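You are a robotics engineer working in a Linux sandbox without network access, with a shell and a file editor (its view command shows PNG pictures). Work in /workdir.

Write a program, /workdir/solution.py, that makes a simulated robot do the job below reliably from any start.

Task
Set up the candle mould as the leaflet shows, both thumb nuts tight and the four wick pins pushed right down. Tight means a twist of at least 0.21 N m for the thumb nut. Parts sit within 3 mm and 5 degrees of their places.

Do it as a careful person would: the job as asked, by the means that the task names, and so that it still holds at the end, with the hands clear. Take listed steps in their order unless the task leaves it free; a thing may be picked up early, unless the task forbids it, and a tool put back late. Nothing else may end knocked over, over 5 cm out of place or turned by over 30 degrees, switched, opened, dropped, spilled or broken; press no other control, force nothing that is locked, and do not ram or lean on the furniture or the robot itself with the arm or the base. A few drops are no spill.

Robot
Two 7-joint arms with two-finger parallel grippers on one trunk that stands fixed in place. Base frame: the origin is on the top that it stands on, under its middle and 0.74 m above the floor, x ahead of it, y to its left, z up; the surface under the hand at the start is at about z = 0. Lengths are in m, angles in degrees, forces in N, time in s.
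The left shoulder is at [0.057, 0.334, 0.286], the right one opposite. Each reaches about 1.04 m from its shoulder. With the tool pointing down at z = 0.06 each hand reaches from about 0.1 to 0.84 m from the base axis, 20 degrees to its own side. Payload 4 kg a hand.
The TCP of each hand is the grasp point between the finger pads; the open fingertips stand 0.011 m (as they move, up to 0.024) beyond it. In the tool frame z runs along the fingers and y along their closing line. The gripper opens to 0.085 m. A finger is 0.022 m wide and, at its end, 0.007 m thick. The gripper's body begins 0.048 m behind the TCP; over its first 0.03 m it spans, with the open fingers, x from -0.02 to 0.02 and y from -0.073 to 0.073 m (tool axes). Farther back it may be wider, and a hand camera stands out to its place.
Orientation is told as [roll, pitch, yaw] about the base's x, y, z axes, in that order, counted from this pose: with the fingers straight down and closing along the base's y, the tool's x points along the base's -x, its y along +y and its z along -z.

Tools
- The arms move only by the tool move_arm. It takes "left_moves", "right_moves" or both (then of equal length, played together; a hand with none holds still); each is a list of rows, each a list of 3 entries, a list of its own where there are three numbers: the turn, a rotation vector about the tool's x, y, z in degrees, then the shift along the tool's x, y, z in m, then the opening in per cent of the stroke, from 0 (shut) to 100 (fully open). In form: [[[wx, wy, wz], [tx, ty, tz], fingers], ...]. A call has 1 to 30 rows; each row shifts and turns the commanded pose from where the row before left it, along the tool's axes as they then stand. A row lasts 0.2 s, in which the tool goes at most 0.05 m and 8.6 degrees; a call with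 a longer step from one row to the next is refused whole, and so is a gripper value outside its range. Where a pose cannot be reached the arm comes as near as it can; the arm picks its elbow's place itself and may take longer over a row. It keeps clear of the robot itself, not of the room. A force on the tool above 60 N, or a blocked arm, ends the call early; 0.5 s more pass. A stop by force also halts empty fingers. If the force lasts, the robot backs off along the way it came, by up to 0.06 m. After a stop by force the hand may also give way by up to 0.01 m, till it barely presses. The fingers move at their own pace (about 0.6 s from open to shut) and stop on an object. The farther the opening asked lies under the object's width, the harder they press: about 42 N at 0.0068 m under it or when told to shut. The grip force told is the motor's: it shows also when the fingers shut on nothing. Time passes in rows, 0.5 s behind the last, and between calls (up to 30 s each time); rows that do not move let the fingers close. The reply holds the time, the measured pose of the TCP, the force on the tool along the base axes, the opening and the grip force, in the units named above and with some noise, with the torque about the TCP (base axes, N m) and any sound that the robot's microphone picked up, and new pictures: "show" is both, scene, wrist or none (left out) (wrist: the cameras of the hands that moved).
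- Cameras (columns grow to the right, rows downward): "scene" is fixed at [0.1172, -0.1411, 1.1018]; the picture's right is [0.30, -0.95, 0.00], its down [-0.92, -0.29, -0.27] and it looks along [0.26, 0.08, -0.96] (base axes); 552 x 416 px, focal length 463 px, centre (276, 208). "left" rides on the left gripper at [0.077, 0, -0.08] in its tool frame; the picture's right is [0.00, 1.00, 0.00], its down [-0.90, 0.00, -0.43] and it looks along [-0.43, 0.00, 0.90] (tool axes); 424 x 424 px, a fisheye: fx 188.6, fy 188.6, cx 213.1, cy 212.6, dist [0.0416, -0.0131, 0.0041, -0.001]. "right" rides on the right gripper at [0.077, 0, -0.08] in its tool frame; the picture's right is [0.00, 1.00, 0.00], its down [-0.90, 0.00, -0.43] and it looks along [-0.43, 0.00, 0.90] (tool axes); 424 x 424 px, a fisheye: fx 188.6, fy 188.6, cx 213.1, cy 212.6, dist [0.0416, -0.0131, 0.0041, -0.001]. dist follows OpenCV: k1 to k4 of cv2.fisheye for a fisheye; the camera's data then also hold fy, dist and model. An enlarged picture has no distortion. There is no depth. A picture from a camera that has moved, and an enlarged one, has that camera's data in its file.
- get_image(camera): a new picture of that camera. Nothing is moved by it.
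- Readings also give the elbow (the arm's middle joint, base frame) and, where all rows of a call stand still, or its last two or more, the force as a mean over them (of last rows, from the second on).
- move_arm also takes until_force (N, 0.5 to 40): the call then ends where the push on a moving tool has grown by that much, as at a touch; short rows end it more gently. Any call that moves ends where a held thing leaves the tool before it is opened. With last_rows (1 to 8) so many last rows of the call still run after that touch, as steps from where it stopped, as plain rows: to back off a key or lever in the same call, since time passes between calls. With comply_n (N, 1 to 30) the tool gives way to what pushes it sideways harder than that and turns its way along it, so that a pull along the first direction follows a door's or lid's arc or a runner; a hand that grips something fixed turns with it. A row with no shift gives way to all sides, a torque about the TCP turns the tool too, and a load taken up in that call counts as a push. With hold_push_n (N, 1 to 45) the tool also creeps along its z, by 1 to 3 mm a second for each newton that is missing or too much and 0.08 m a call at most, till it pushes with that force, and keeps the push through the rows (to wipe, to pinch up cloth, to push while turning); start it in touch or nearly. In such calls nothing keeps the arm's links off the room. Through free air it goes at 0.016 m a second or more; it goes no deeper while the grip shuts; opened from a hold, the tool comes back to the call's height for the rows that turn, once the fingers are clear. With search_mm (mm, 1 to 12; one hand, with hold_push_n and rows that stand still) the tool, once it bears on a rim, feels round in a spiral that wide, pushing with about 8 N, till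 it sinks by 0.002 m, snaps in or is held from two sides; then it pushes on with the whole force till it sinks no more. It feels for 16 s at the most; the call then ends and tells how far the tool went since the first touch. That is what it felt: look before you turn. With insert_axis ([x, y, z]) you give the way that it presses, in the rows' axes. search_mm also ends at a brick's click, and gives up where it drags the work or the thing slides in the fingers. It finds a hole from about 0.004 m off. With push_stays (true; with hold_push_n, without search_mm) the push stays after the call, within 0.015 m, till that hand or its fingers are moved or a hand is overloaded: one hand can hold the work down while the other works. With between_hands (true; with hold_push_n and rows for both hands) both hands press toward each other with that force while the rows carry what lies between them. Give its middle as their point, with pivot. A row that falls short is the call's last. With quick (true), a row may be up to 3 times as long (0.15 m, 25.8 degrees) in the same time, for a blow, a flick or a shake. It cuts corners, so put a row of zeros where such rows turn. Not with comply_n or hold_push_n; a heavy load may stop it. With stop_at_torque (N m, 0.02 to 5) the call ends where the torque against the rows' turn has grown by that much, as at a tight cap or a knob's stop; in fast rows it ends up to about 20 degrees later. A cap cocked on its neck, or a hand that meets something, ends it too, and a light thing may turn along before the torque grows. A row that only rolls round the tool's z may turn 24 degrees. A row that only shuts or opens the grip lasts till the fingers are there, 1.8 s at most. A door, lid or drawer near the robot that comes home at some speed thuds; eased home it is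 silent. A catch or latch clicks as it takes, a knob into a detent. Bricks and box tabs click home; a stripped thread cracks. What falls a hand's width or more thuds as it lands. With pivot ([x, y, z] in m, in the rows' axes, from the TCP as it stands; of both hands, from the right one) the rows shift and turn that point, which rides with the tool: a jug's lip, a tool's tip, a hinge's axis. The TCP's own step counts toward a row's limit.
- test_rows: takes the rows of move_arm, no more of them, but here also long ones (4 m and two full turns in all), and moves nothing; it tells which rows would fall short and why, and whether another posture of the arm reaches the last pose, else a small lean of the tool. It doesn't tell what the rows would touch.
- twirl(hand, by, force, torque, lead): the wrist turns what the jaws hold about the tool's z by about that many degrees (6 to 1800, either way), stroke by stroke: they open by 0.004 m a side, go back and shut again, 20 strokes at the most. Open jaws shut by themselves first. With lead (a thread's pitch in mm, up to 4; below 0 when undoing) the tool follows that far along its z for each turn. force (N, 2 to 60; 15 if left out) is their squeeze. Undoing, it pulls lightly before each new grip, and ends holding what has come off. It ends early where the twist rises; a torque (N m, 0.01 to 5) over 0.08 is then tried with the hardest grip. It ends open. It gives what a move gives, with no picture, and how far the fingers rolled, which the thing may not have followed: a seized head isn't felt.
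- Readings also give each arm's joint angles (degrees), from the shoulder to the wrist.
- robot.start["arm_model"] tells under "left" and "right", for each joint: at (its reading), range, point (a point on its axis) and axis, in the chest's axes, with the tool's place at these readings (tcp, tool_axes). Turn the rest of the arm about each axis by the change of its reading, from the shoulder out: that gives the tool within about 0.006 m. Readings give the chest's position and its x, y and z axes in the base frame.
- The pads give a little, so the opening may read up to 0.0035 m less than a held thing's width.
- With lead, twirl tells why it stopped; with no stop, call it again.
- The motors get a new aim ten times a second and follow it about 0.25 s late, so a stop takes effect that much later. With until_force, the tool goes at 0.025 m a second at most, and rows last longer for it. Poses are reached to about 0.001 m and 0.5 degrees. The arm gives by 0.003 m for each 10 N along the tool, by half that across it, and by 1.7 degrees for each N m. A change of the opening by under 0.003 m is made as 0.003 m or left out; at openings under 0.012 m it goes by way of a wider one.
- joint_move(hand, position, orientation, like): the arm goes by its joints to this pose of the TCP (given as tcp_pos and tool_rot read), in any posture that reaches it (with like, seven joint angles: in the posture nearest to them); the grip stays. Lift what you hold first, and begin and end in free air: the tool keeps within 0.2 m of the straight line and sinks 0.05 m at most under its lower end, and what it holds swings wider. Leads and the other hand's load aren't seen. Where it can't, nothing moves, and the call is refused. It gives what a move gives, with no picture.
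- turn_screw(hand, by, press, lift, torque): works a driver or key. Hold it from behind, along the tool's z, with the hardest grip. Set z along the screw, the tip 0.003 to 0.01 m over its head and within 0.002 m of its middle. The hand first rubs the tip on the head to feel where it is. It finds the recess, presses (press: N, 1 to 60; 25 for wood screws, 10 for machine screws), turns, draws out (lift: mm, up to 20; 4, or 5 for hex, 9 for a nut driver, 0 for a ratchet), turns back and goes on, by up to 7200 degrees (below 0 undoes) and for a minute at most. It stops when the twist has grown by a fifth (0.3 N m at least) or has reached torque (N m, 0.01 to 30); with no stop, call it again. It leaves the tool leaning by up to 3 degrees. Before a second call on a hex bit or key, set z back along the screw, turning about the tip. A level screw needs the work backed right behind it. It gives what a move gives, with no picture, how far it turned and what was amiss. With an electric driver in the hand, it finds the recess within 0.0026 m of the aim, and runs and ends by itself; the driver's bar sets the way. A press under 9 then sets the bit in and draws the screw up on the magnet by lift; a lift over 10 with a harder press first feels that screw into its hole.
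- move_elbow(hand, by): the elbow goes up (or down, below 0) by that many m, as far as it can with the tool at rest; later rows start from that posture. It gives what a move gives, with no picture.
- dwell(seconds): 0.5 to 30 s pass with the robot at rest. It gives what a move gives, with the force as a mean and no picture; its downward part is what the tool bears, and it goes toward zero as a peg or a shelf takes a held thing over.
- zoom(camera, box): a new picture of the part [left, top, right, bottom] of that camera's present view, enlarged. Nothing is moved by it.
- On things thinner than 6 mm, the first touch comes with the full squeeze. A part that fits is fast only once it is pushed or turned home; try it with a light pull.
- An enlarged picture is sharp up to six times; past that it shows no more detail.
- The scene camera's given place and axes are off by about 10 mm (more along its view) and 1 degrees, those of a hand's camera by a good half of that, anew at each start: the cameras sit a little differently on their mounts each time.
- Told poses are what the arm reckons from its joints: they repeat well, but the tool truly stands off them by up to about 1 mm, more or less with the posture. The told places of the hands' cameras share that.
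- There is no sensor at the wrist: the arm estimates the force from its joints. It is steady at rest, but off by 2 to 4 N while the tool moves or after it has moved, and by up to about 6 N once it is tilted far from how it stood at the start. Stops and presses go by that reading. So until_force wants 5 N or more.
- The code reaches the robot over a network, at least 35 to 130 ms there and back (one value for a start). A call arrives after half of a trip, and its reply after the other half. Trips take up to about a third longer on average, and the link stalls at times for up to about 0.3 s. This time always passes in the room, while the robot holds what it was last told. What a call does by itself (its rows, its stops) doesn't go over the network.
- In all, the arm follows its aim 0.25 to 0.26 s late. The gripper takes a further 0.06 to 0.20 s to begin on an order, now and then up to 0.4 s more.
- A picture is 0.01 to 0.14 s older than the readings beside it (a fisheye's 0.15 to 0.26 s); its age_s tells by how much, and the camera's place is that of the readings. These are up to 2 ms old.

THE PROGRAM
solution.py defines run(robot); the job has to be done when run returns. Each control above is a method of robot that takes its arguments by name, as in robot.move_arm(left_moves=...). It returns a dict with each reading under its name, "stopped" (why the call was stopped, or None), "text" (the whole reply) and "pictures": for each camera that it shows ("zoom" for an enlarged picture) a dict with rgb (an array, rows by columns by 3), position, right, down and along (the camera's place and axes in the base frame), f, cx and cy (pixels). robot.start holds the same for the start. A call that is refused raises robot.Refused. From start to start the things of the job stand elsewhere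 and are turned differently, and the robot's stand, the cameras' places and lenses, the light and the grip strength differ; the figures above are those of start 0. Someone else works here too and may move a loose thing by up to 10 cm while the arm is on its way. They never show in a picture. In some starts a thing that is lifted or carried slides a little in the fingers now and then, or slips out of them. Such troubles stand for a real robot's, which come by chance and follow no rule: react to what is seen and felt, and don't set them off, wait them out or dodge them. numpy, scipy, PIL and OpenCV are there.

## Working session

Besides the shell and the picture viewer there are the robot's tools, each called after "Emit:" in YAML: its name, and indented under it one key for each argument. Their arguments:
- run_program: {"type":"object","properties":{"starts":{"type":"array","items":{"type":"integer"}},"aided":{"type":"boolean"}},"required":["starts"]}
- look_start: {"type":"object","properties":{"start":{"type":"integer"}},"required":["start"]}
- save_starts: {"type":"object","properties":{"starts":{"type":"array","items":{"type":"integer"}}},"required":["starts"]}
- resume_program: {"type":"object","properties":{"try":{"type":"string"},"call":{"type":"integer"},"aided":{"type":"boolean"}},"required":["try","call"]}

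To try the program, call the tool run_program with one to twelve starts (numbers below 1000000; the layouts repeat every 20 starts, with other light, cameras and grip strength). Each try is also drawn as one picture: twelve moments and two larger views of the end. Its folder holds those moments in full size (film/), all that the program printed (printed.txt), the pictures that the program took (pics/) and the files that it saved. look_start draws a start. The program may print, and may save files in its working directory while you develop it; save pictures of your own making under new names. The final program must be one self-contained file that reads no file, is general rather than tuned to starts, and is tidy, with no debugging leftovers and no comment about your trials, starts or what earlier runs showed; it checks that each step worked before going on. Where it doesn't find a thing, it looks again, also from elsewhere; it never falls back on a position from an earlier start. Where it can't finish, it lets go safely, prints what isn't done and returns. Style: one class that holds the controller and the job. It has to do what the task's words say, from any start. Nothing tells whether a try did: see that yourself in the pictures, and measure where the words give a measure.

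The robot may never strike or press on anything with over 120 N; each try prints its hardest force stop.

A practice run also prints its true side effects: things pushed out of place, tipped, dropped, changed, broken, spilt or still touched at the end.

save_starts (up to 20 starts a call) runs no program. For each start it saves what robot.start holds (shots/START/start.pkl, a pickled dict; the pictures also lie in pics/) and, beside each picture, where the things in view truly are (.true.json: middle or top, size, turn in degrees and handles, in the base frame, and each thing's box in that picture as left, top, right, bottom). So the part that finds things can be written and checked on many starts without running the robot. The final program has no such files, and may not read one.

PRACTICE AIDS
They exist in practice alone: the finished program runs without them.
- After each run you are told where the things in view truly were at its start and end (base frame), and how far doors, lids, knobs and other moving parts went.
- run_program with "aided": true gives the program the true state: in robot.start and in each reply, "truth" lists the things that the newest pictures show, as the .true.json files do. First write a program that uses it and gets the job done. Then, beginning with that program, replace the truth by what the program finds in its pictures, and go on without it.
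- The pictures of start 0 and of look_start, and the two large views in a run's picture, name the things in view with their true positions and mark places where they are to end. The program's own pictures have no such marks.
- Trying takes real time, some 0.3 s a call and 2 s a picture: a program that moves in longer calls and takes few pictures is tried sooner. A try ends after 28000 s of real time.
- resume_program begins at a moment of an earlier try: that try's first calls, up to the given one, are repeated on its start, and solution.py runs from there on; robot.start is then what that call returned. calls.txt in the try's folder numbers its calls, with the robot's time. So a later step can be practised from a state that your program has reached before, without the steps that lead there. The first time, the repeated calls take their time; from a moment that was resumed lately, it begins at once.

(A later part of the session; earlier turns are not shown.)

Emit:
run_program:
  starts: [150,151,152,153,154,155,156]
  aided: true

```text
start 150: the program ran to its end; ended at 229 s after 162 calls; force stops 0; side effects: none; picture: runs/023_start150/film.png
truly, at the start (base frame, m): mould base middle [0.356, 0.034, 0.083], turned -87.0 degrees; silicone plug middle [0.432, 0.349, 0.013], turned 18.0 degrees; mould tube middle [0.322, 0.267, 0.045], turned 55.0 degrees; wick pin middle [0.441, -0.192, 0.084], turned -90.0 degrees; silicone plug middle [0.184, 0.062, 0.013], turned -87.0 degrees; mould tube middle [0.33, 0.371, 0.045], turned 98.0 degrees; wick pin middle [0.441, -0.231, 0.084], turned -90.0 degrees; silicone plug middle [0.485, 0.419, 0.013], turned 75.0 degrees; mould tube middle [0.565, 0.314, 0.045], turned 92.0 degrees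; wick pin middle [0.441, -0.27, 0.084], turned -90.0 degrees; silicone plug middle [0.4, 0.275, 0.013], turned 149.0 degrees; mould tube middle [0.171, 0.329, 0.045], turned -99.0 degrees; wick pin middle [0.441, -0.309, 0.084], turned -90.0 degrees; pouring plate middle [0.255, 0.05, 0.019], turned -90.0 degrees; pin guide bar middle [0.475, 0.05, 0.017], turned -90.0 degrees; spacer middle [0.164, -0.088, 0.01], turned 19.0 degrees
truly, at the end (base frame, m): mould base middle [0.356, 0.034, 0.083], turned -87.0 degrees; silicone plug middle [0.432, 0.349, 0.013], turned 18.0 degrees; mould tube middle [0.322, 0.267, 0.045], turned 55.0 degrees; wick pin middle [0.441, -0.192, 0.084], turned -90.0 degrees; silicone plug middle [0.184, 0.062, 0.013], turned -87.0 degrees; mould tube middle [0.33, 0.371, 0.045], turned 98.0 degrees; wick pin middle [0.441, -0.231, 0.084], turned -90.0 degrees; silicone plug middle [0.485, 0.419, 0.013], turned 75.0 degrees; mould tube middle [0.565, 0.314, 0.045], turned 92.0 degrees; wick pin middle [0.441, -0.27, 0.084], turned -90.0 degrees; silicone plug middle [0.4, 0.275, 0.013], turned 149.0 degrees; mould tube middle [0.171, 0.329, 0.045], turned -99.0 degrees; wick pin middle [0.441, -0.309, 0.084], turned -90.0 degrees; pouring plate middle [0.255, 0.05, 0.019], turned -90.0 degrees; pin guide bar middle [0.25, 0.51, 0.005], turned -1.0 degrees; spacer middle [0.164, -0.088, 0.01], turned 19.0 degrees
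built 0 MB 414

start 151: the program ran to its end; ended at 220 s after 161 calls; force stops 0; side effects: none; picture: runs/023_start151/film.png
truly, at the start (base frame, m): mould base middle [0.366, -0.022, 0.083], turned -89.0 degrees; silicone plug middle [0.268, 0.232, 0.013], turned 139.0 degrees; mould tube middle [0.527, 0.263, 0.045], turned 113.0 degrees; wick pin middle [0.441, -0.292, 0.084], turned -90.0 degrees; silicone plug middle [0.23, 0.152, 0.013], turned 54.0 degrees; mould tube middle [0.211, 0.358, 0.045], turned -56.0 degrees; wick pin middle [0.441, -0.331, 0.084], turned -90.0 degrees; silicone plug middle [0.398, 0.282, 0.013], turned -74.0 degrees; mould tube middle [0.312, 0.326, 0.045], turned -100.0 degrees; wick pin middle [0.441, -0.37, 0.084], turned -90.0 degrees; silicone plug middle [0.133, 0.193, 0.013], turned 69.0 degrees; mould tube middle [0.398, 0.211, 0.045], turned -124.0 degrees; wick pin middle [0.441, -0.409, 0.084], turned -90.0 degrees; pouring plate middle [0.201, -0.051, 0.015], turned 58.0 degrees; pin guide bar middle [0.475, -0.05, 0.017], turned -90.0 degrees; spacer middle [0.399, -0.307, 0.01], turned -78.0 degrees
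truly, at the end (base frame, m): mould base middle [0.366, -0.022, 0.083], turned -89.0 degrees; silicone plug middle [0.268, 0.232, 0.013], turned 139.0 degrees; mould tube middle [0.527, 0.263, 0.045], turned 113.0 degrees; wick pin middle [0.441, -0.292, 0.084], turned -90.0 degrees; silicone plug middle [0.23, 0.152, 0.013], turned 54.0 degrees; mould tube middle [0.211, 0.358, 0.045], turned -56.0 degrees; wick pin middle [0.441, -0.331, 0.084], turned -90.0 degrees; silicone plug middle [0.398, 0.282, 0.013], turned -74.0 degrees; mould tube middle [0.312, 0.326, 0.045], turned -100.0 degrees; wick pin middle [0.441, -0.37, 0.084], turned -90.0 degrees; silicone plug middle [0.133, 0.193, 0.013], turned 69.0 degrees; mould tube middle [0.398, 0.211, 0.045], turned -124.0 degrees; wick pin middle [0.441, -0.409, 0.084], turned -90.0 degrees; pouring plate middle [0.44, 0.411, 0.007], turned 180.0 degrees; pin guide bar middle [0.475, -0.05, 0.017], turned -90.0 degrees; spacer middle [0.399, -0.307, 0.01], turned -78.0 degrees
built 0 MB 412

start 152: the program ran to its end; ended at 96 s after 72 calls; force stops 0; side effects: none; picture: runs/023_start152/film.png
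truly, at the start (base frame, m): mould base middle [0.365, -0.069, 0.083], turned -85.0 degrees; silicone plug middle [0.381, 0.256, 0.013], turned -53.0 degrees; mould tube middle [0.411, 0.343, 0.045], turned -66.0 degrees; wick pin middle [0.441, -0.292, 0.084], turned -90.0 degrees; silicone plug middle [0.203, 0.211, 0.013], turned -87.0 degrees; mould tube middle [0.235, 0.147, 0.045], turned 128.0 degrees; wick pin middle [0.441, -0.331, 0.084], turned -90.0 degrees; silicone plug middle [0.562, 0.124, 0.013], turned -64.0 degrees; mould tube middle [0.311, 0.166, 0.045], turned -175.0 degrees; wick pin middle [0.441, -0.37, 0.084], turned -90.0 degrees; silicone plug middle [0.543, 0.277, 0.013], turned 134.0 degrees; mould tube middle [0.057, 0.187, 0.045], turned 106.0 degrees; wick pin middle [0.441, -0.409, 0.084], turned -90.0 degrees; pouring plate middle [0.144, -0.042, 0.007], turned 92.0 degrees; pin guide bar middle [0.475, -0.05, 0.017], turned -90.0 degrees; spacer middle [0.315, -0.381, 0.01], turned 32.0 degrees
truly, at the end (base frame, m): mould base middle [0.365, -0.069, 0.083], turned -85.0 degrees; silicone plug middle [0.381, 0.256, 0.013], turned -53.0 degrees; mould tube middle [0.411, 0.343, 0.045], turned -66.0 degrees; wick pin middle [0.441, -0.292, 0.084], turned -90.0 degrees; silicone plug middle [0.203, 0.211, 0.013], turned -87.0 degrees; mould tube middle [0.235, 0.147, 0.045], turned 128.0 degrees; wick pin middle [0.441, -0.331, 0.084], turned -90.0 degrees; silicone plug middle [0.562, 0.124, 0.013], turned -64.0 degrees; mould tube middle [0.311, 0.166, 0.045], turned -175.0 degrees; wick pin middle [0.441, -0.37, 0.084], turned -90.0 degrees; silicone plug middle [0.543, 0.277, 0.013], turned 134.0 degrees; mould tube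 middle [0.057, 0.187, 0.045], turned 106.0 degrees; wick pin middle [0.441, -0.409, 0.084], turned -90.0 degrees; pouring plate middle [0.144, -0.042, 0.007], turned 92.0 degrees; pin guide bar middle [0.475, -0.05, 0.017], turned -90.0 degrees; spacer middle [0.315, -0.381, 0.01], turned 32.0 degrees
back (most recent call last):
  File "solution.py", line 2213, in run
    try: job(s)
         ~~~^^^
  File "solution.py", line 2233, in job
    s.fetch(p); s.set_down(p.arm,spot@p.put.turned); s.loose=[t for t in s.loose if t is not th]; s.built=[('plug',-90)]; s.seek(kind,spot); s.built=[]
            ^
UnboundLocalError: cannot access local variable 'p' where it is not associated with a value

built 0 MB 410

start 153: the program ran to its end; ended at 55 s after 62 calls; force stops 0; side effects: none; picture: runs/023_start153/film.png
truly, at the start (base frame, m): mould base middle [0.392, 0.076, 0.083], turned -92.0 degrees; silicone plug middle [0.17, 0.105, 0.013], turned 102.0 degrees; mould tube middle [0.378, 0.389, 0.045], turned 7.0 degrees; wick pin middle [0.441, -0.192, 0.084], turned -90.0 degrees; silicone plug middle [0.182, 0.35, 0.013], turned -161.0 degrees; mould tube middle [0.532, 0.417, 0.045], turned 14.0 degrees; wick pin middle [0.441, -0.231, 0.084], turned -90.0 degrees; silicone plug middle [0.305, 0.463, 0.013], turned 166.0 degrees; mould tube middle [0.268, 0.334, 0.045], turned 105.0 degrees; wick pin middle [0.441, -0.27, 0.084], turned -90.0 degrees; silicone plug middle [0.345, 0.316, 0.013], turned -99.0 degrees; mould tube middle [0.45, 0.455, 0.045], turned 122.0 degrees; wick pin middle [0.441, -0.309, 0.084], turned -90.0 degrees; pouring plate middle [0.255, 0.05, 0.019], turned -90.0 degrees; pin guide bar middle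 [0.469, 0.053, 0.017], turned -91.0 degrees; spacer middle [0.342, -0.336, 0.01], turned -42.0 degrees
truly, at the end (base frame, m): mould base middle [0.392, 0.076, 0.083], turned -92.0 degrees; silicone plug middle [0.17, 0.105, 0.013], turned 102.0 degrees; mould tube middle [0.378, 0.389, 0.045], turned 7.0 degrees; wick pin middle [0.441, -0.192, 0.084], turned -90.0 degrees; silicone plug middle [0.182, 0.35, 0.013], turned -161.0 degrees; mould tube middle [0.532, 0.417, 0.045], turned 14.0 degrees; wick pin middle [0.441, -0.231, 0.084], turned -90.0 degrees; silicone plug middle [0.305, 0.463, 0.013], turned 166.0 degrees; mould tube middle [0.268, 0.334, 0.045], turned 105.0 degrees; wick pin middle [0.441, -0.27, 0.084], turned -90.0 degrees; silicone plug middle [0.345, 0.316, 0.013], turned -99.0 degrees; mould tube middle [0.45, 0.455, 0.045], turned 122.0 degrees; wick pin middle [0.441, -0.309, 0.084], turned -90.0 degrees; pouring plate middle [0.255, 0.05, 0.019], turned -90.0 degrees; pin guide bar middle [0.469, 0.053, 0.017], turned -91.0 degrees; spacer middle [0.342, -0.336, 0.01], turned -42.0 degrees
back (most recent call last):
  File "solution.py", line 2213, in run
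    try: job(s)
         ~~~^^^
  File "solution.py", line 2233, in job
    s.fetch(p); s.set_down(p.arm,spot@p.put.turned); s.loose=[t for t in s.loose if t is not th]; s.built=[('plug',-90)]; s.seek(kind,spot); s.built=[]
            ^
UnboundLocalError: cannot access local variable 'p' where it is not associated with a value

built 0 MB 426

start 154: the program ran to its end; ended at 213 s after 154 calls; force stops 0; side effects: none; picture: runs/023_start154/film.png
truly, at the start (base frame, m): mould base middle [0.388, -0.049, 0.083], turned 86.0 degrees; silicone plug middle [0.186, 0.076, 0.013], turned 60.0 degrees; mould tube middle [0.453, 0.255, 0.045], turned -154.0 degrees; wick pin middle [0.441, -0.292, 0.084], turned -90.0 degrees; silicone plug middle [0.151, 0.248, 0.013], turned -56.0 degrees; mould tube middle [0.314, 0.253, 0.045], turned -87.0 degrees; wick pin middle [0.441, -0.331, 0.084], turned -90.0 degrees; silicone plug middle [0.112, 0.014, 0.013], turned -48.0 degrees; mould tube middle [0.455, 0.173, 0.045], turned -64.0 degrees; wick pin middle [0.442, -0.37, 0.084], turned -90.0 degrees; silicone plug middle [0.517, 0.339, 0.013], turned -85.0 degrees; mould tube middle [0.235, 0.356, 0.045], turned 95.0 degrees; wick pin middle [0.442, -0.409, 0.084], turned -90.0 degrees; pouring plate middle [0.255, -0.05, 0.019], turned -90.0 degrees; pin guide bar middle [0.475, -0.05, 0.017], turned -90.0 degrees; spacer middle [0.447, -0.495, 0.01], turned -56.0 degrees
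truly, at the end (base frame, m): mould base middle [0.388, -0.049, 0.083], turned 86.0 degrees; silicone plug middle [0.186, 0.076, 0.013], turned 60.0 degrees; mould tube middle [0.453, 0.255, 0.045], turned -154.0 degrees; wick pin middle [0.441, -0.292, 0.084], turned -90.0 degrees; silicone plug middle [0.151, 0.248, 0.013], turned -56.0 degrees; mould tube middle [0.331, 0.291, 0.045], turned -96.0 degrees; wick pin middle [0.441, -0.331, 0.084], turned -90.0 degrees; silicone plug middle [0.112, 0.014, 0.013], turned -48.0 degrees; mould tube middle [0.455, 0.173, 0.045], turned -64.0 degrees; wick pin middle [0.442, -0.37, 0.084], turned -90.0 degrees; silicone plug middle [0.517, 0.339, 0.013], turned -85.0 degrees; mould tube middle [0.235, 0.356, 0.045], turned 95.0 degrees; wick pin middle [0.442, -0.409, 0.084], turned -90.0 degrees; pouring plate middle [0.322, -0.043, 0.017], turned -94.0 degrees; pin guide bar middle [0.475, -0.05, 0.017], turned -90.0 degrees; spacer middle [0.447, -0.495, 0.01], turned -56.0 degrees
built 0 MB 425

start 155: the program ran to its end; ended at 274 s after 174 calls; force stops 0; side effects: none; picture: runs/023_start155/film.png
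truly, at the start (base frame, m): mould base middle [0.353, 0.11, 0.083], turned 93.0 degrees; silicone plug middle [0.145, 0.08, 0.013], turned 87.0 degrees; mould tube middle [0.494, 0.46, 0.045], turned -80.0 degrees; wick pin middle [0.441, -0.092, 0.084], turned -90.0 degrees; silicone plug middle [0.086, 0.249, 0.013], turned -81.0 degrees; mould tube middle [0.328, 0.308, 0.045], turned 179.0 degrees; wick pin middle [0.441, -0.131, 0.084], turned -90.0 degrees; silicone plug middle [0.35, 0.388, 0.013], turned -161.0 degrees; mould tube middle [0.346, 0.56, 0.045], turned -157.0 degrees; wick pin middle [0.441, -0.17, 0.084], turned -90.0 degrees; silicone plug middle [0.449, 0.347, 0.013], turned 34.0 degrees; mould tube middle [0.292, 0.463, 0.045], turned 144.0 degrees; wick pin middle [0.441, -0.209, 0.084], turned -90.0 degrees; pouring plate middle [0.255, 0.15, 0.019], turned -90.0 degrees; pin guide bar middle [0.475, 0.15, 0.017], turned -90.0 degrees; spacer middle [0.64, -0.066, 0.01], turned -68.0 degrees
truly, at the end (base frame, m): mould base middle [0.353, 0.11, 0.083], turned 93.0 degrees; silicone plug middle [0.145, 0.08, 0.013], turned 87.0 degrees; mould tube middle [0.494, 0.46, 0.045], turned -80.0 degrees; wick pin middle [0.441, -0.092, 0.084], turned -90.0 degrees; silicone plug middle [0.086, 0.249, 0.013], turned -81.0 degrees; mould tube middle [0.328, 0.308, 0.045], turned 179.0 degrees; wick pin middle [0.441, -0.131, 0.084], turned -90.0 degrees; silicone plug middle [0.35, 0.388, 0.013], turned -161.0 degrees; mould tube middle [0.346, 0.56, 0.045], turned -157.0 degrees; wick pin middle [0.441, -0.17, 0.084], turned -90.0 degrees; silicone plug middle [0.449, 0.347, 0.013], turned 34.0 degrees; mould tube middle [0.292, 0.463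, 0.045], turned 144.0 degrees; wick pin middle [0.441, -0.209, 0.084], turned -90.0 degrees; pouring plate middle [0.255, 0.15, 0.019], turned -90.0 degrees; pin guide bar middle [0.491, 0.52, 0.005], turned -1.0 degrees; spacer middle [0.556, -0.092, 0.01], turned 34.0 degrees
built 0 MB 425

start 156: the program ran to its end; ended at 696 s after 434 calls; force stops 0; side effects: none; picture: runs/023_start156/film.png
truly, at the start (base frame, m): mould base middle [0.349, 0.069, 0.083], turned -87.0 degrees; silicone plug middle [0.271, 0.364, 0.013], turned 123.0 degrees; mould tube middle [0.368, 0.311, 0.045], turned -41.0 degrees; wick pin middle [0.441, -0.192, 0.084], turned -90.0 degrees; silicone plug middle [0.634, 0.285, 0.013], turned -22.0 degrees; mould tube middle [0.068, 0.222, 0.045], turned 117.0 degrees; wick pin middle [0.441, -0.231, 0.084], turned -90.0 degrees; silicone plug middle [0.162, 0.035, 0.013], turned -146.0 degrees; mould tube middle [0.231, 0.271, 0.045], turned 102.0 degrees; wick pin middle [0.441, -0.27, 0.084], turned -90.0 degrees; silicone plug middle [0.177, 0.193, 0.013], turned -39.0 degrees; mould tube middle [0.492, 0.293, 0.045], turned 177.0 degrees; wick pin middle [0.442, -0.309, 0.084], turned -90.0 degrees; pouring plate middle [0.255, 0.05, 0.019], turned -90.0 degrees; pin guide bar middle [0.463, 0.054, 0.017], turned -84.0 degrees; spacer middle [0.431, -0.423, 0.01], turned -117.0 degrees
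truly, at the end (base frame, m): mould base middle [0.349, 0.069, 0.083], turned -87.0 degrees; silicone plug middle [0.271, 0.364, 0.013], turned 123.0 degrees; mould tube middle [0.368, 0.311, 0.045], turned -41.0 degrees; wick pin middle [0.441, -0.192, 0.084], turned -90.0 degrees; silicone plug middle [0.634, 0.285, 0.013], turned -22.0 degrees; mould tube middle [0.068, 0.222, 0.045], turned 117.0 degrees; wick pin middle [0.441, -0.231, 0.084], turned -90.0 degrees; silicone plug middle [0.162, 0.035, 0.013], turned -146.0 degrees; mould tube middle [0.231, 0.271, 0.045], turned 102.0 degrees; wick pin middle [0.521, 0.425, 0.005], turned -27.0 degrees; silicone plug middle [0.177, 0.193, 0.013], turned -39.0 degrees; mould tube middle [0.492, 0.293, 0.045], turned 177.0 degrees; wick pin middle [0.442, -0.309, 0.084], turned -90.0 degrees; pouring plate middle [0.255, 0.05, 0.019], turned -90.0 degrees; pin guide bar middle [0.463, 0.054, 0.017], turned -84.0 degrees; spacer middle [0.431, -0.423, 0.01], turned -117.0 degrees
Traceback (most recent call last):
  File "solution.py", line 2213, in run
    try: job(s)
         ~~~^^^
  File "solution.py", line 2254, in job
    th=[t for t in s.loose if t.kind==kind and (kind!='pin' or not is_racked(t))][0]; log('found',hub(th)[:3,3]*1000,P(th.pose))
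       ~~~~~~~~~~~~~~~~~~~~~~~~~~~~~~~~~~~~~~~~~~~~~~~~~~~~~~~~~~~~~~~~~~~~~~~~~~^^^
IndexError: list index out of range

built 0 MB 666
```

```bash
cd /workdir && ls runs | tail -12 && cat dev/x_drag.py && for s in 150 151 154 155 156; do echo "== $s"; grep "TRUTH\|expected\|found\|choose\|!!\|hold_" runs/023_start$s/log.txt | cut -c1-260 | tail -14; done
```

```text
022_start152
022_start153
022_start154
022_start155
022_start156
023_start150
023_start151
023_start152
023_start153
023_start154
023_start155
023_start156
START=int(os.getcwd().split('start')[-1]); MAXREAL[0]=1500
def truth(s,k,tag):
    r=s.robot.get_image(camera='scene'); r2=[s.robot.get_image(camera=a.name) for a in s.arms]
    log('TRUTH',tag,{(t['name'],tuple(t.get('centre')),t.get('yaw'),t.get('tilt')) for x in [r]+r2 for t in x['truth'] if k in t['name']})
def job(s):
    kind,mode={150:('bar',0),151:('plate',0),152:('pin',1),153:('pin',-1),154:('plate',2),155:('bar',45),156:('pin',30)}[START]
    s.survey(); th=[t for t in s.loose if t.kind==kind][0]; seat=s.base@seat_pose(kind,0 if kind in LONG else 30)
    if mode==2:
        side=np.sign(apply(inv(s.base),th.pose[:3,3])[1]); spot=s.base@shift(y=side*.056,z=.02)
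        p=s.plan([th],shift(z=.1)@spot,False); s.fetch(p); s.set_down(p.arm,spot@p.put.turned); s.loose=[t for t in s.loose if t is not th]; s.seek(kind,spot)
        th=[t for t in s.loose if t.kind==kind][0]
    elif kind=='pin':
        spot=at_height(s.bench@shift(-.2,-.3),0)
        for spot in s.open_spots('plate',[spin(0)],(spot,),()):
            spot=shift(*spot[:2,3]); p=s.plan([th],spot,True)
            if p: break
        s.fetch(p); s.set_down(p.arm,spot@p.put.turned); s.loose=[t for t in s.loose if t is not th]; s.built=[('plug',-90)]; s.seek(kind,spot); s.built=[]
        th=[t for t in s.loose if t.kind==kind and not is_racked(t)][0]
    else:
        rests=[spin(90),spin(0)] if kind in LONG else lying_poses('pin',90)
        for spot in s.open_spots(kind,rests,(th.pose,),()):
            p=s.plan([th],spot,False)
            if not p or p.put.cost>1 or spot[0,3]<.2: continue
            with s.leaving_out([th]):
                t2=Bag(kind=kind,pose=spot); s.loose.append(t2); ok=s.plan_drag(t2)
            if ok: break
        log('  choose',_plan(p)); s.carry_out(p)
    MouldSetter.can_pick=lambda s,t,l=0: bool(apart(t.pose,th.pose)>(.09 if mode!=2 else .16))
    if mode in(45,30):
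        bw=globals()['both_ways']; globals()['both_ways']=lambda a: bw((mode,) if a==(0,15,30,45) else a)
    if mode==-1: DRAGS['pin']=DRAGS['pin'][::-1]
    for k in range(2):
        p=s.plan_drag(th); log('  choose',_plan(p)); truth(s,kind,'before')
        try: s.carry_out(p)
        except Trouble as e: log('!!',e)
        s.rise(p.arm); truth(s,kind,'after'); log('expected',hub(th)[:3,3]*1000)
        while s.lost: s.seek(*s.lost.pop())
        th=[t for t in s.loose if t.kind==kind and (kind!='pin' or not is_racked(t))][0]; log('found',hub(th)[:3,3]*1000,P(th.pose))
        if mode==2: break
== 150
      #98 t154 move_ l hold_=10 [346.6 507.9  35.5] [   0.   -15.  -149.8] F[0.6 0.9 9.6] T[  2 -22  26] w0.0 g31 
      #99 t157 move_ l hold_=10 [227.1 508.   35.7] [   0.1  -14.9 -149.9] F[-0.3 -0.5  8.9] T[ 20 -14  16] w0.0 g31 
!! the bar is not where it was
TRUTH after {('pin guide bar', (0.361, 0.509, 0.005), 0.0, 0)}
expected [355.  509.7   4.4]
found [359.6 506.8   6.1] [359.6 506.8   1.1][-0.  -0.  -0.4]
  choose left DRAG bar cost 10.738526841157213 [231.8 504.4  37.2][156.3  72.9 -20.6] by [-120.     0.9    0. ]
TRUTH before {('pin guide bar', (0.361, 0.509, 0.005), 0.0, 0)}
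      #136 t207 move_ l hold_=10 [233.9 506.5  35.5] [  -0.1  -14.7 -129.8] F[ 1.  1. 10.] T[ -6 -30  23] w0.0 g30 
      #137 t210 move_ l hold_=10 [114.  507.1  35.6] [   0.   -14.8 -129.8] F[4.  0.1 8.7] T[ 33 -23  10] w0.0 g34 
!! the bar is not where it was
TRUTH after {('pin guide bar', (0.25, 0.51, 0.005), -1.0, 0)}
expected [240.9 509.5   4.4]
found [250.1 506.8   6.5] [250.2 506.8   1.5][-0.  -0.4 -0.9]
== 151
      #97 t159 move_ l hold_=10 [561.  409.4  36.3] [-0.2  0.1 60. ] F[-1.6  0.1  9.9] T[15 15  0] w0.0 g30 
      #98 t162 move_ l hold_=10 [681.6 409.5  36.4] [-0.2  0.  60. ] F[-4.4 -0.4 11.3] T[ 5 11  2] w0.0 g30 
!! the plate is not where it was
TRUTH after {('pouring plate', (0.557, 0.411, 0.007), 180.0, 0)}
expected [556.1 409.3   5.9]
found [556.2 409.2   6.9] [556.2 409.1   0.4][-0.5  0.1 -0.3]
  choose left DRAG plate cost 17.173524757899425 [431.2 409.8  38.3][  76.1 -163.1   -0. ] by [-120.     0.5    0. ]
TRUTH before {('pouring plate', (0.557, 0.411, 0.007), 180.0, 0)}
      #135 t203 move_ l hold_=10 [432.9 411.2  36.8] [-0.1  0.  50.2] F[-1.4  0.2  8.8] T[-1 18  3] w0.0 g30 
      #136 t206 move_ l hold_=10 [315.8 411.9  36.7] [-0.4 -0.4 50.2] F[5.6 1.4 9.1] T[-15  46  -1] w0.0 g32 
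!! the plate is not where it was
TRUTH after {('pouring plate', (0.44, 0.411, 0.007), 180.0, 0)}
expected [436.9 410.7   5.4]
found [439.1 410.5   6.8] [439.1 410.5   0.3][-0.4 -0.1 -0.4]
== 154
  choose left DRAG plate cost -5.974539529959839 [342.4  79.8  50.9][  0. 165.   0.] by [ 66.  188.8   0. ]
TRUTH before {('pouring plate', (0.328, -0.044, 0.018), -94.0, 28)}
      #118 t182 move_ l hold_=10 [340.8  79.3  55.5] [ -0.2 -15.3   0.2] F[-2.9  1.6  8.1] T[-10  13   2] w0.0 g10 
      #119 t188 move_ l hold_=10 [414.4 265.8  26. ] [ -0.3 -14.9  -0.1] F[-2.2 -3.9  9.9] T[ 1 40  6] w0.0 g16 
!! the plate is not where it was
TRUTH after {('pouring plate', (0.322, -0.043, 0.017), -94.0, 24)}
expected [394.6 144.6  17.6]
found [321.9 -42.7  17.5] [324.5 -42.9  11.5][-19.  -17.3  84.7]
== 155
      #109 t184 move_ l hold_=10 [677.1 533.9  34.3] [  0.1 -45.2 -30.1] F[-5.9  0.6  8.7] T[ 29 -27  18] w0.0 g34 
      #110 t187 move_ l hold_=10 [581.2 523.4  34.1] [  1.6 -47.2 -31.5] F[ 9.1 -0.1 25.3] T[ -5 -84  -1] w0.0 g34 
!! the bar is not where it was
TRUTH after {('pin guide bar', (0.454, 0.521, 0.005), -1.0, 0)}
expected [436.6 530.1   5.4]
found [454.5 520.4   6.9] [454.5 520.4   1.9][  0.1   0.  179.2]
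  choose left DRAG bar cost -18.39800366378188 [572.3 524.7  36.7][ 46.7 128.3 -19.3] by [120.   -1.6   0. ]
TRUTH before {('pin guide bar', (0.454, 0.521, 0.005), -1.0, 0)}
      #147 t245 move_ l hold_=10 [576.4 524.1  34.6] [  0.1 -45.  -40.2] F[-2.1  2.1  5.7] T[ -4 -40   6] w0.0 g34 
      #148 t248 move_ l hold_=10 [700.7 517.3  24.9] [ -0.2 -44.8 -40. ] F[-1.3  0.7  0.1] T[ 14 -37   7] w0.0 g35 
!! the bar is not where it was
TRUTH after {('pin guide bar', (0.491, 0.52, 0.005), -1.0, 0)}
expected [574.6 520.5   6.7]
found [491.3 520.4   6.2] [491.3 520.4   1.2][  0.7  -0.  179.4]
== 156
  choose left DRAG pin cost 29.30054295195971 [538.4 452.1  31.3][139.3  80.4 -37.3] by [ -59.7 -104.1    0. ]
TRUTH before {('wick pin', (0.534, 0.449, 0.005), -28.0, 88), ('wick pin', (0.442, -0.309, 0.084), -90.0, 1), ('wick pin', (0.441, -0.231, 0.084), -90.0, 1), ('wick pin', (0.441, -0.192, 0.084), -90.0, 1), ('pin guide bar', (0.463, 0.054, 0.017), -84.0, 0)}
      #199 t371 move_ l hold_=10 [539.1 449.   30.2] [   0.1  -29.5 -119.9] F[ 0.1 -0.6 11.9] T[ 23 -20  15] w0.0 g30 
      #200 t374 move_ l hold_=10 [479.1 347.4  31.1] [  -0.2  -29.6 -119.8] F[-0.5  0.   3.2] T[ 3 -5 24] w0.0 g30 
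!! the pin is not where it was
TRUTH after {('wick pin', (0.442, -0.309, 0.084), -90.0, 1), ('wick pin', (0.441, -0.231, 0.084), -90.0, 1), ('wick pin', (0.441, -0.192, 0.084), -90.0, 1), ('wick pin', (0.521, 0.425, 0.005), -27.0, 88), ('pin guide bar', (0.463, 0.054, 0.017), -84.0, 0)}
expected [509.  399.7   1.6]
    th=[t for t in s.loose if t.kind==kind and (kind!='pin' or not is_racked(t))][0]; log('found',hub(th)[:3,3]*1000,P(th.pose))
```

```bash
cd /workdir && wc -l src/*.py && cat dev/tail.py
```

```text
   427 src/a_vision.py
    37 src/b1_map.py
   388 src/b2_survey.py
   448 src/c_control.py
   759 src/d_job.py
  2059 total


# ---- development only
import pickle, time, traceback, sys, os
_count=[0]; _t0=time.time(); SAVE=True
_logf=[]
def log(*a):
    if not _logf: _logf.append(open('log.txt','w'))
    print(*a,file=_logf[0],flush=True)
np.set_printoptions(precision=1,suppress=True,linewidth=200)
def P(p): return f"{p[:3,3]*1000}{twist(p)/DEG}"
_truth={}
def _note(r):
    T=r.get('truth')
    if T is not None:
        _truth['last']=T
        for t in T:
            if 'nut' in t['name'] and not _truth.get('nut'): _truth['nut']=1; log('NUT',t)
def _logcall(control,kw,r):
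    a=kw.get('hand') or ('left' if 'left_moves' in kw else 'right' if 'right_moves' in kw else None)
    if a:
        extra=[l for l in r['text'].split('\n') if not l.startswith(('left','right','chest','time_s','stopped','truth'))]
        opts=' '.join(f'{k[:5]}={v}' for k,v in kw.items() if k not in('left_moves','right_moves','hand','position','orientation','like'))
        log(f"      #{_count[0]} t{r['time_s']:.0f} {control[:5]} {a[0]} {opts} {np.array(r[a+'_tcp_pos'])*1000} {np.array(r[a+'_tool_rot'])} F{np.array(r[a+'_force'])} T{np.round(np.array(r[a+'_wrist_torque'])*100).astype(int)} w{r[a+'_width']*1000:.1f} g{r[a+'_gripper_force']:.0f}",(r['stopped'] or '').replace('the force on the tool changed by as much as was asked','TOUCH').split('; the commanded')[0][:130],*[e[:400] for e in extra])
class _Spy:
    def __init__(s,r): s._r=r
    def __getattr__(s,k):
        f=getattr(s._r,k)
        if k in('start','Refused'): return f
        def g(**kw):
            if time.time()-_t0>MAXREAL[0]: raise SystemExit('real time is up')
            try: r=f(**kw)
            except Exception as e: log('      REFUSED',k,str(e)[:300]); raise
            _count[0]+=1; _note(r); _logcall(k,kw,r)
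            if k in('zoom','get_image'):
                for p in r['pictures'].values(): _truth['pic']=p
            return r
        return g
MAXREAL=[6000]
_view=MouldSetter.view
def _v(self,*a,**k):
    v=_view(self,*a,**k); v.n=_count[0]; v.pic=_truth['pic']; return v
MouldSetter.view=_v
_chart=MouldSetter.chart; _mc=make_chart; _raw=[]
def make_chart(whole,tiles,limbs):
    _raw.append(([dict(pic=v.pic,pose=v.pose,tool=v.tool,boxes=v.boxes,dist=v.dist) for v in [whole]+tiles],limbs))
    if SAVE: pickle.dump(_raw[-1],open(f'chart{_count[0]:04d}.pkl','wb'))
    _raw.clear(); return _mc(whole,tiles,limbs)
_measure=measure; _quiet=[0]
def _pack(views): return [dict(pic=v.pic,pose=v.pose,tool=v.tool,boxes=v.boxes,dist=v.dist) for v in views]
def _kind(f): return [k for k in SHAPES if SHAPES[k] is f][0]
def _draw(views,parts,screens,name):
    ims=[]
    for v in views:
        im=((v.rgb[:,:,::-1]/255.)**.7*255).astype(np.uint8).copy()
        s=parts and sight(v,parts,parts[0][1],screens)
        if s and len(s.points):
            uv,n,_=edge_pixels(s,np.eye(4)); off,w=find_edges(v,uv,n,2.)
            for u,o,ww in zip(uv,off,w): cv2.circle(im,tuple(int(a) for a in u*16),8,(0,255,0) if ww>0 and abs(o)<1.3 else (0,0,255),-1,cv2.LINE_AA,4)
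        ims.append(im)
    cv2.imwrite(name,np.hstack(ims))
def measure(views,parts,pivot,sigmas,spans=None,screens=()):
    r=_measure(views,parts,pivot,sigmas,spans,screens)
    if not _quiet[0]:
        who=sys._getframe(1).f_code.co_name
        log(f"    fit {who} {_kind(parts[0][0])} #{views[0].n} {P(inv(pivot)@r.pose)} m{r.match:.2f} n{r.count}")
        if SAVE and _truth.get('drawn')!=views[0].n:
            _truth['drawn']=views[0].n
            _draw(views,[(f,r.pose@p) for f,p in parts],screens,f'f{views[0].n:04d}.jpg')
            if r.match<.7 or who=='inspect': pickle.dump((_pack(views),[(_kind(f),p) for f,p in parts],pivot,r.pose,[(_kind(f),p) for f,p in screens]),open(f'f{views[0].n:04d}.pkl','wb'))
    return r
_identify=identify
def identify(view,kind,place,floor,screens):
    views=[view]
    _quiet[0]+=1; t=time.process_time()
    try: b=_identify(view,kind,place,floor,screens)
    finally: _quiet[0]-=1
    log(f'    identify {kind} #{views[0].n} at {place*1000} floor {floor*1000:.0f} cpu {time.process_time()-t:.0f}',b and f'{hub(b)[:3,3]*1000} lean {lean(b.pose):.0f} askew {b.askew} m{b.match:.2f} n{b.count}')
    _draw(views,b and [(SHAPES[kind],b.pose)],screens,f'i{views[0].n:04d}.jpg')
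    pickle.dump((_pack(views),kind,place,[(_kind(f),p) for f,p in screens],_truth.get('last'),floor),open(f'i{views[0].n:04d}.pkl','wb'))
    return b
_tri=triangulate
def triangulate(views,thing,screens):
    p0=thing.pose.copy(); _truth['drawn']=views[0].n; ok=_tri(views,thing,screens)
    log(f'    triangulate {thing.kind} #{views[0].n} {ok} {hub(thing)[:3,3]*1000} lean {lean(thing.pose):.0f}')
    _draw(views,[(SHAPES[thing.kind],thing.pose)],screens,f't{views[0].n:04d}.jpg')
    pickle.dump((_pack(views),thing.kind,p0,[(_kind(f),p) for f,p in screens],_truth.get('last')),open(f't{views[0].n:04d}.pkl','wb')); return ok
_ps=pin_swing
def pin_swing(views,head):
    r=_ps(views,head); view=views[-1]; log(f'    pin_swing #{view.n} {r:.1f} singles',*[round(float(_ps([v],head)),1) for v in views]); pickle.dump((_pack(views),head),open(f'p{view.n:04d}.pkl','wb')); head=view.tool@head
    im=view.rgb[:,:,::-1].copy(); cv2.circle(im,tuple(int(x) for x in project(view,apply(head@spin(0,r),(0,0,-PIN_HEAD)))),6,(0,0,255),1); cv2.imwrite(f'p{view.n:04d}.jpg',im)
    return r
def _wrap(name,show=None,quiet=False):
    f=getattr(MouldSetter,name)
    def g(self,*a,**k):
        t=time.process_time(); _quiet[0]+=quiet
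        try: r=f(self,*a,**k)
        except Exception as e:
            log(f'!! {name}: {type(e).__name__} {e}' if type(e) is RuntimeError else traceback.format_exc()); raise
        finally: _quiet[0]-=quiet
        if show:
            try: log(f'  {name} {time.process_time()-t:.0f}s',show(self,r,*a))
            except Exception: log(traceback.format_exc())
        return r
    setattr(MouldSetter,name,g)
def _state(s):
    d={k:v for k,v in s.__dict__.items() if k not in('robot','now','arms','failed')}
    d.update(clutter=s.clutter.astype(np.float16),arms=[(a.mount,a.parked,a.opening,a.held) for a in s.arms],now={k:v for k,v in s.now.items() if k not in('pictures','truth')})
    pickle.dump(d,open(f'state{_count[0]:04d}.pkl','wb'))
def _plan(p): return f"{p.arm.name} DRAG {p.thing.kind} cost {p.cost} {P(p.pick.tool)} by {p.slide[:3,3]*1000}" if p and p.hold is None else p and f"{p.arm.name} cost {p.cost:.1f} pick {p.pick.cost:.1f} put {p.put.cost:.1f} w{p.hold.width} tilt {p.tilt} {p.thing.kind} at {p.thing.pose[:3,3]*1000} lean {lean(p.thing.pose):.0f}"+(f" SPOT {p.spot[:2,3]*1000} lean {lean(p.spot):.0f}" if p.spot is not None else '')
def _things(s): return ' '.join(f"{t.kind[:3]}{hub(t)[:2,3]*1000}{getattr(t,'evidence',0):.2f}"+'*'*t.askew for t in s.loose)
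_wrap('take_stock',lambda s,r,c:f"{len(c)} charts base {s.base is not None and P(s.base)} "+_things(s))
_wrap('first_look',lambda s,r:P(s.bench))
_wrap('calibrate',lambda s,r,a:f'{r} {P(a.mount)}')
_wrap('choose',lambda s,r,*a:_plan(r))
for _n in ('fetch','aim','press','tighten','take','go_over','set_down','survey','locate_base','persist','travel','withdraw'): _wrap(_n)
_wrap('seek',lambda s,r,k,near:f'{k} {near[:3,3]*1000} missing {k!="base" and s.missing(k)}')
_wrap('suspects',lambda s,r,c,k,a:f'{k} {a} '+' '.join(str(np.rint(p[:3,3]*1000).astype(int))+f'{lean(p):.0f}' for p in r[:10]))
_wrap('look_ahead',lambda s,r:'')
_wrap('twirl',lambda s,r,a,*b:f'{b} {r}')
_wrap('inspect',lambda s,r,a,k,seat:f'{k} {r is not None and P(inv(s.base@seat)@r)}')
_wrap('lower',lambda s,r,a,goal,d:a.held.kind+P(inv(goal)@s.tool(a)@a.held.in_hand))
_wrap('line_up',lambda s,r,a,goal,d:f'{a.held.kind} {s.offsets(a,goal).ravel()}')
_wrap('engage',lambda s,r,a,seat:f'{a.held.kind} nudge {P(inv(s.base@seat)@r)} at {s.offsets(a,r).ravel()}')
_wrap('find_base',lambda s,r,c:f'{r} {s.base is not None and P(s.base)}')
_wrap('install',lambda s,r,k,x:(_state(s),f'=========== {k} {x} done at call {_count[0]}, t {s.now["time_s"]:.0f}, real {time.time()-_t0:.0f} cpu {time.process_time():.0f}')[1])
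def _hush(f):
    def g(*a,**k):
        _quiet[0]+=1
        try: return f(*a,**k)
        finally: _quiet[0]-=1
    return g
confirm=_hush(confirm); find_furniture=_hush(find_furniture)
_sv=MouldSetter.survey
def _survey(s,*a):
    r=_sv(s,*a); _state(s); return r
MouldSetter.survey=_survey
_sk=MouldSetter.seek; MAXSEEK=[14]
def _seek(s,*a):
    _truth['sk']=_truth.get('sk',0)+1; _state(s); log('  SEEK',a[0],a[1][:3,3]*1000)
    if _truth['sk']>MAXSEEK[0]: raise SystemExit('too many seeks')
    return _sk(s,*a)
MouldSetter.seek=_seek
def restore(robot,f):
    s=MouldSetter.__new__(MouldSetter); d=pickle.load(open(f,'rb')); st=pickle.load(open(os.path.dirname(f)+'/start.pkl','rb'))
    class R: start=st
    s.__init__(R); s.robot=_Spy(robot); d.pop('now'); s.now.update(robot.start)
    for a,x in zip(s.arms,d.pop('arms')): a.mount,a.parked,a.opening,a.held=x
    s.__dict__.update(d); s.clutter=s.clutter.astype(np.float32); _count[0]=int(f[-8:-4]); pickle.dump(st,open('start.pkl','wb')); return s
def job(s): s.work()
def run(robot):
    pickle.dump({k:v for k,v in robot.start.items()},open('start.pkl','wb'))
    s=MouldSetter(_Spy(robot))
    try: job(s)
    except BaseException: log(traceback.format_exc()); print(traceback.format_exc()[-400:])
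    import resource
    print('built',len(s.built),'MB',resource.getrusage(resource.RUSAGE_SELF).ru_maxrss//1024); _state(s)
```

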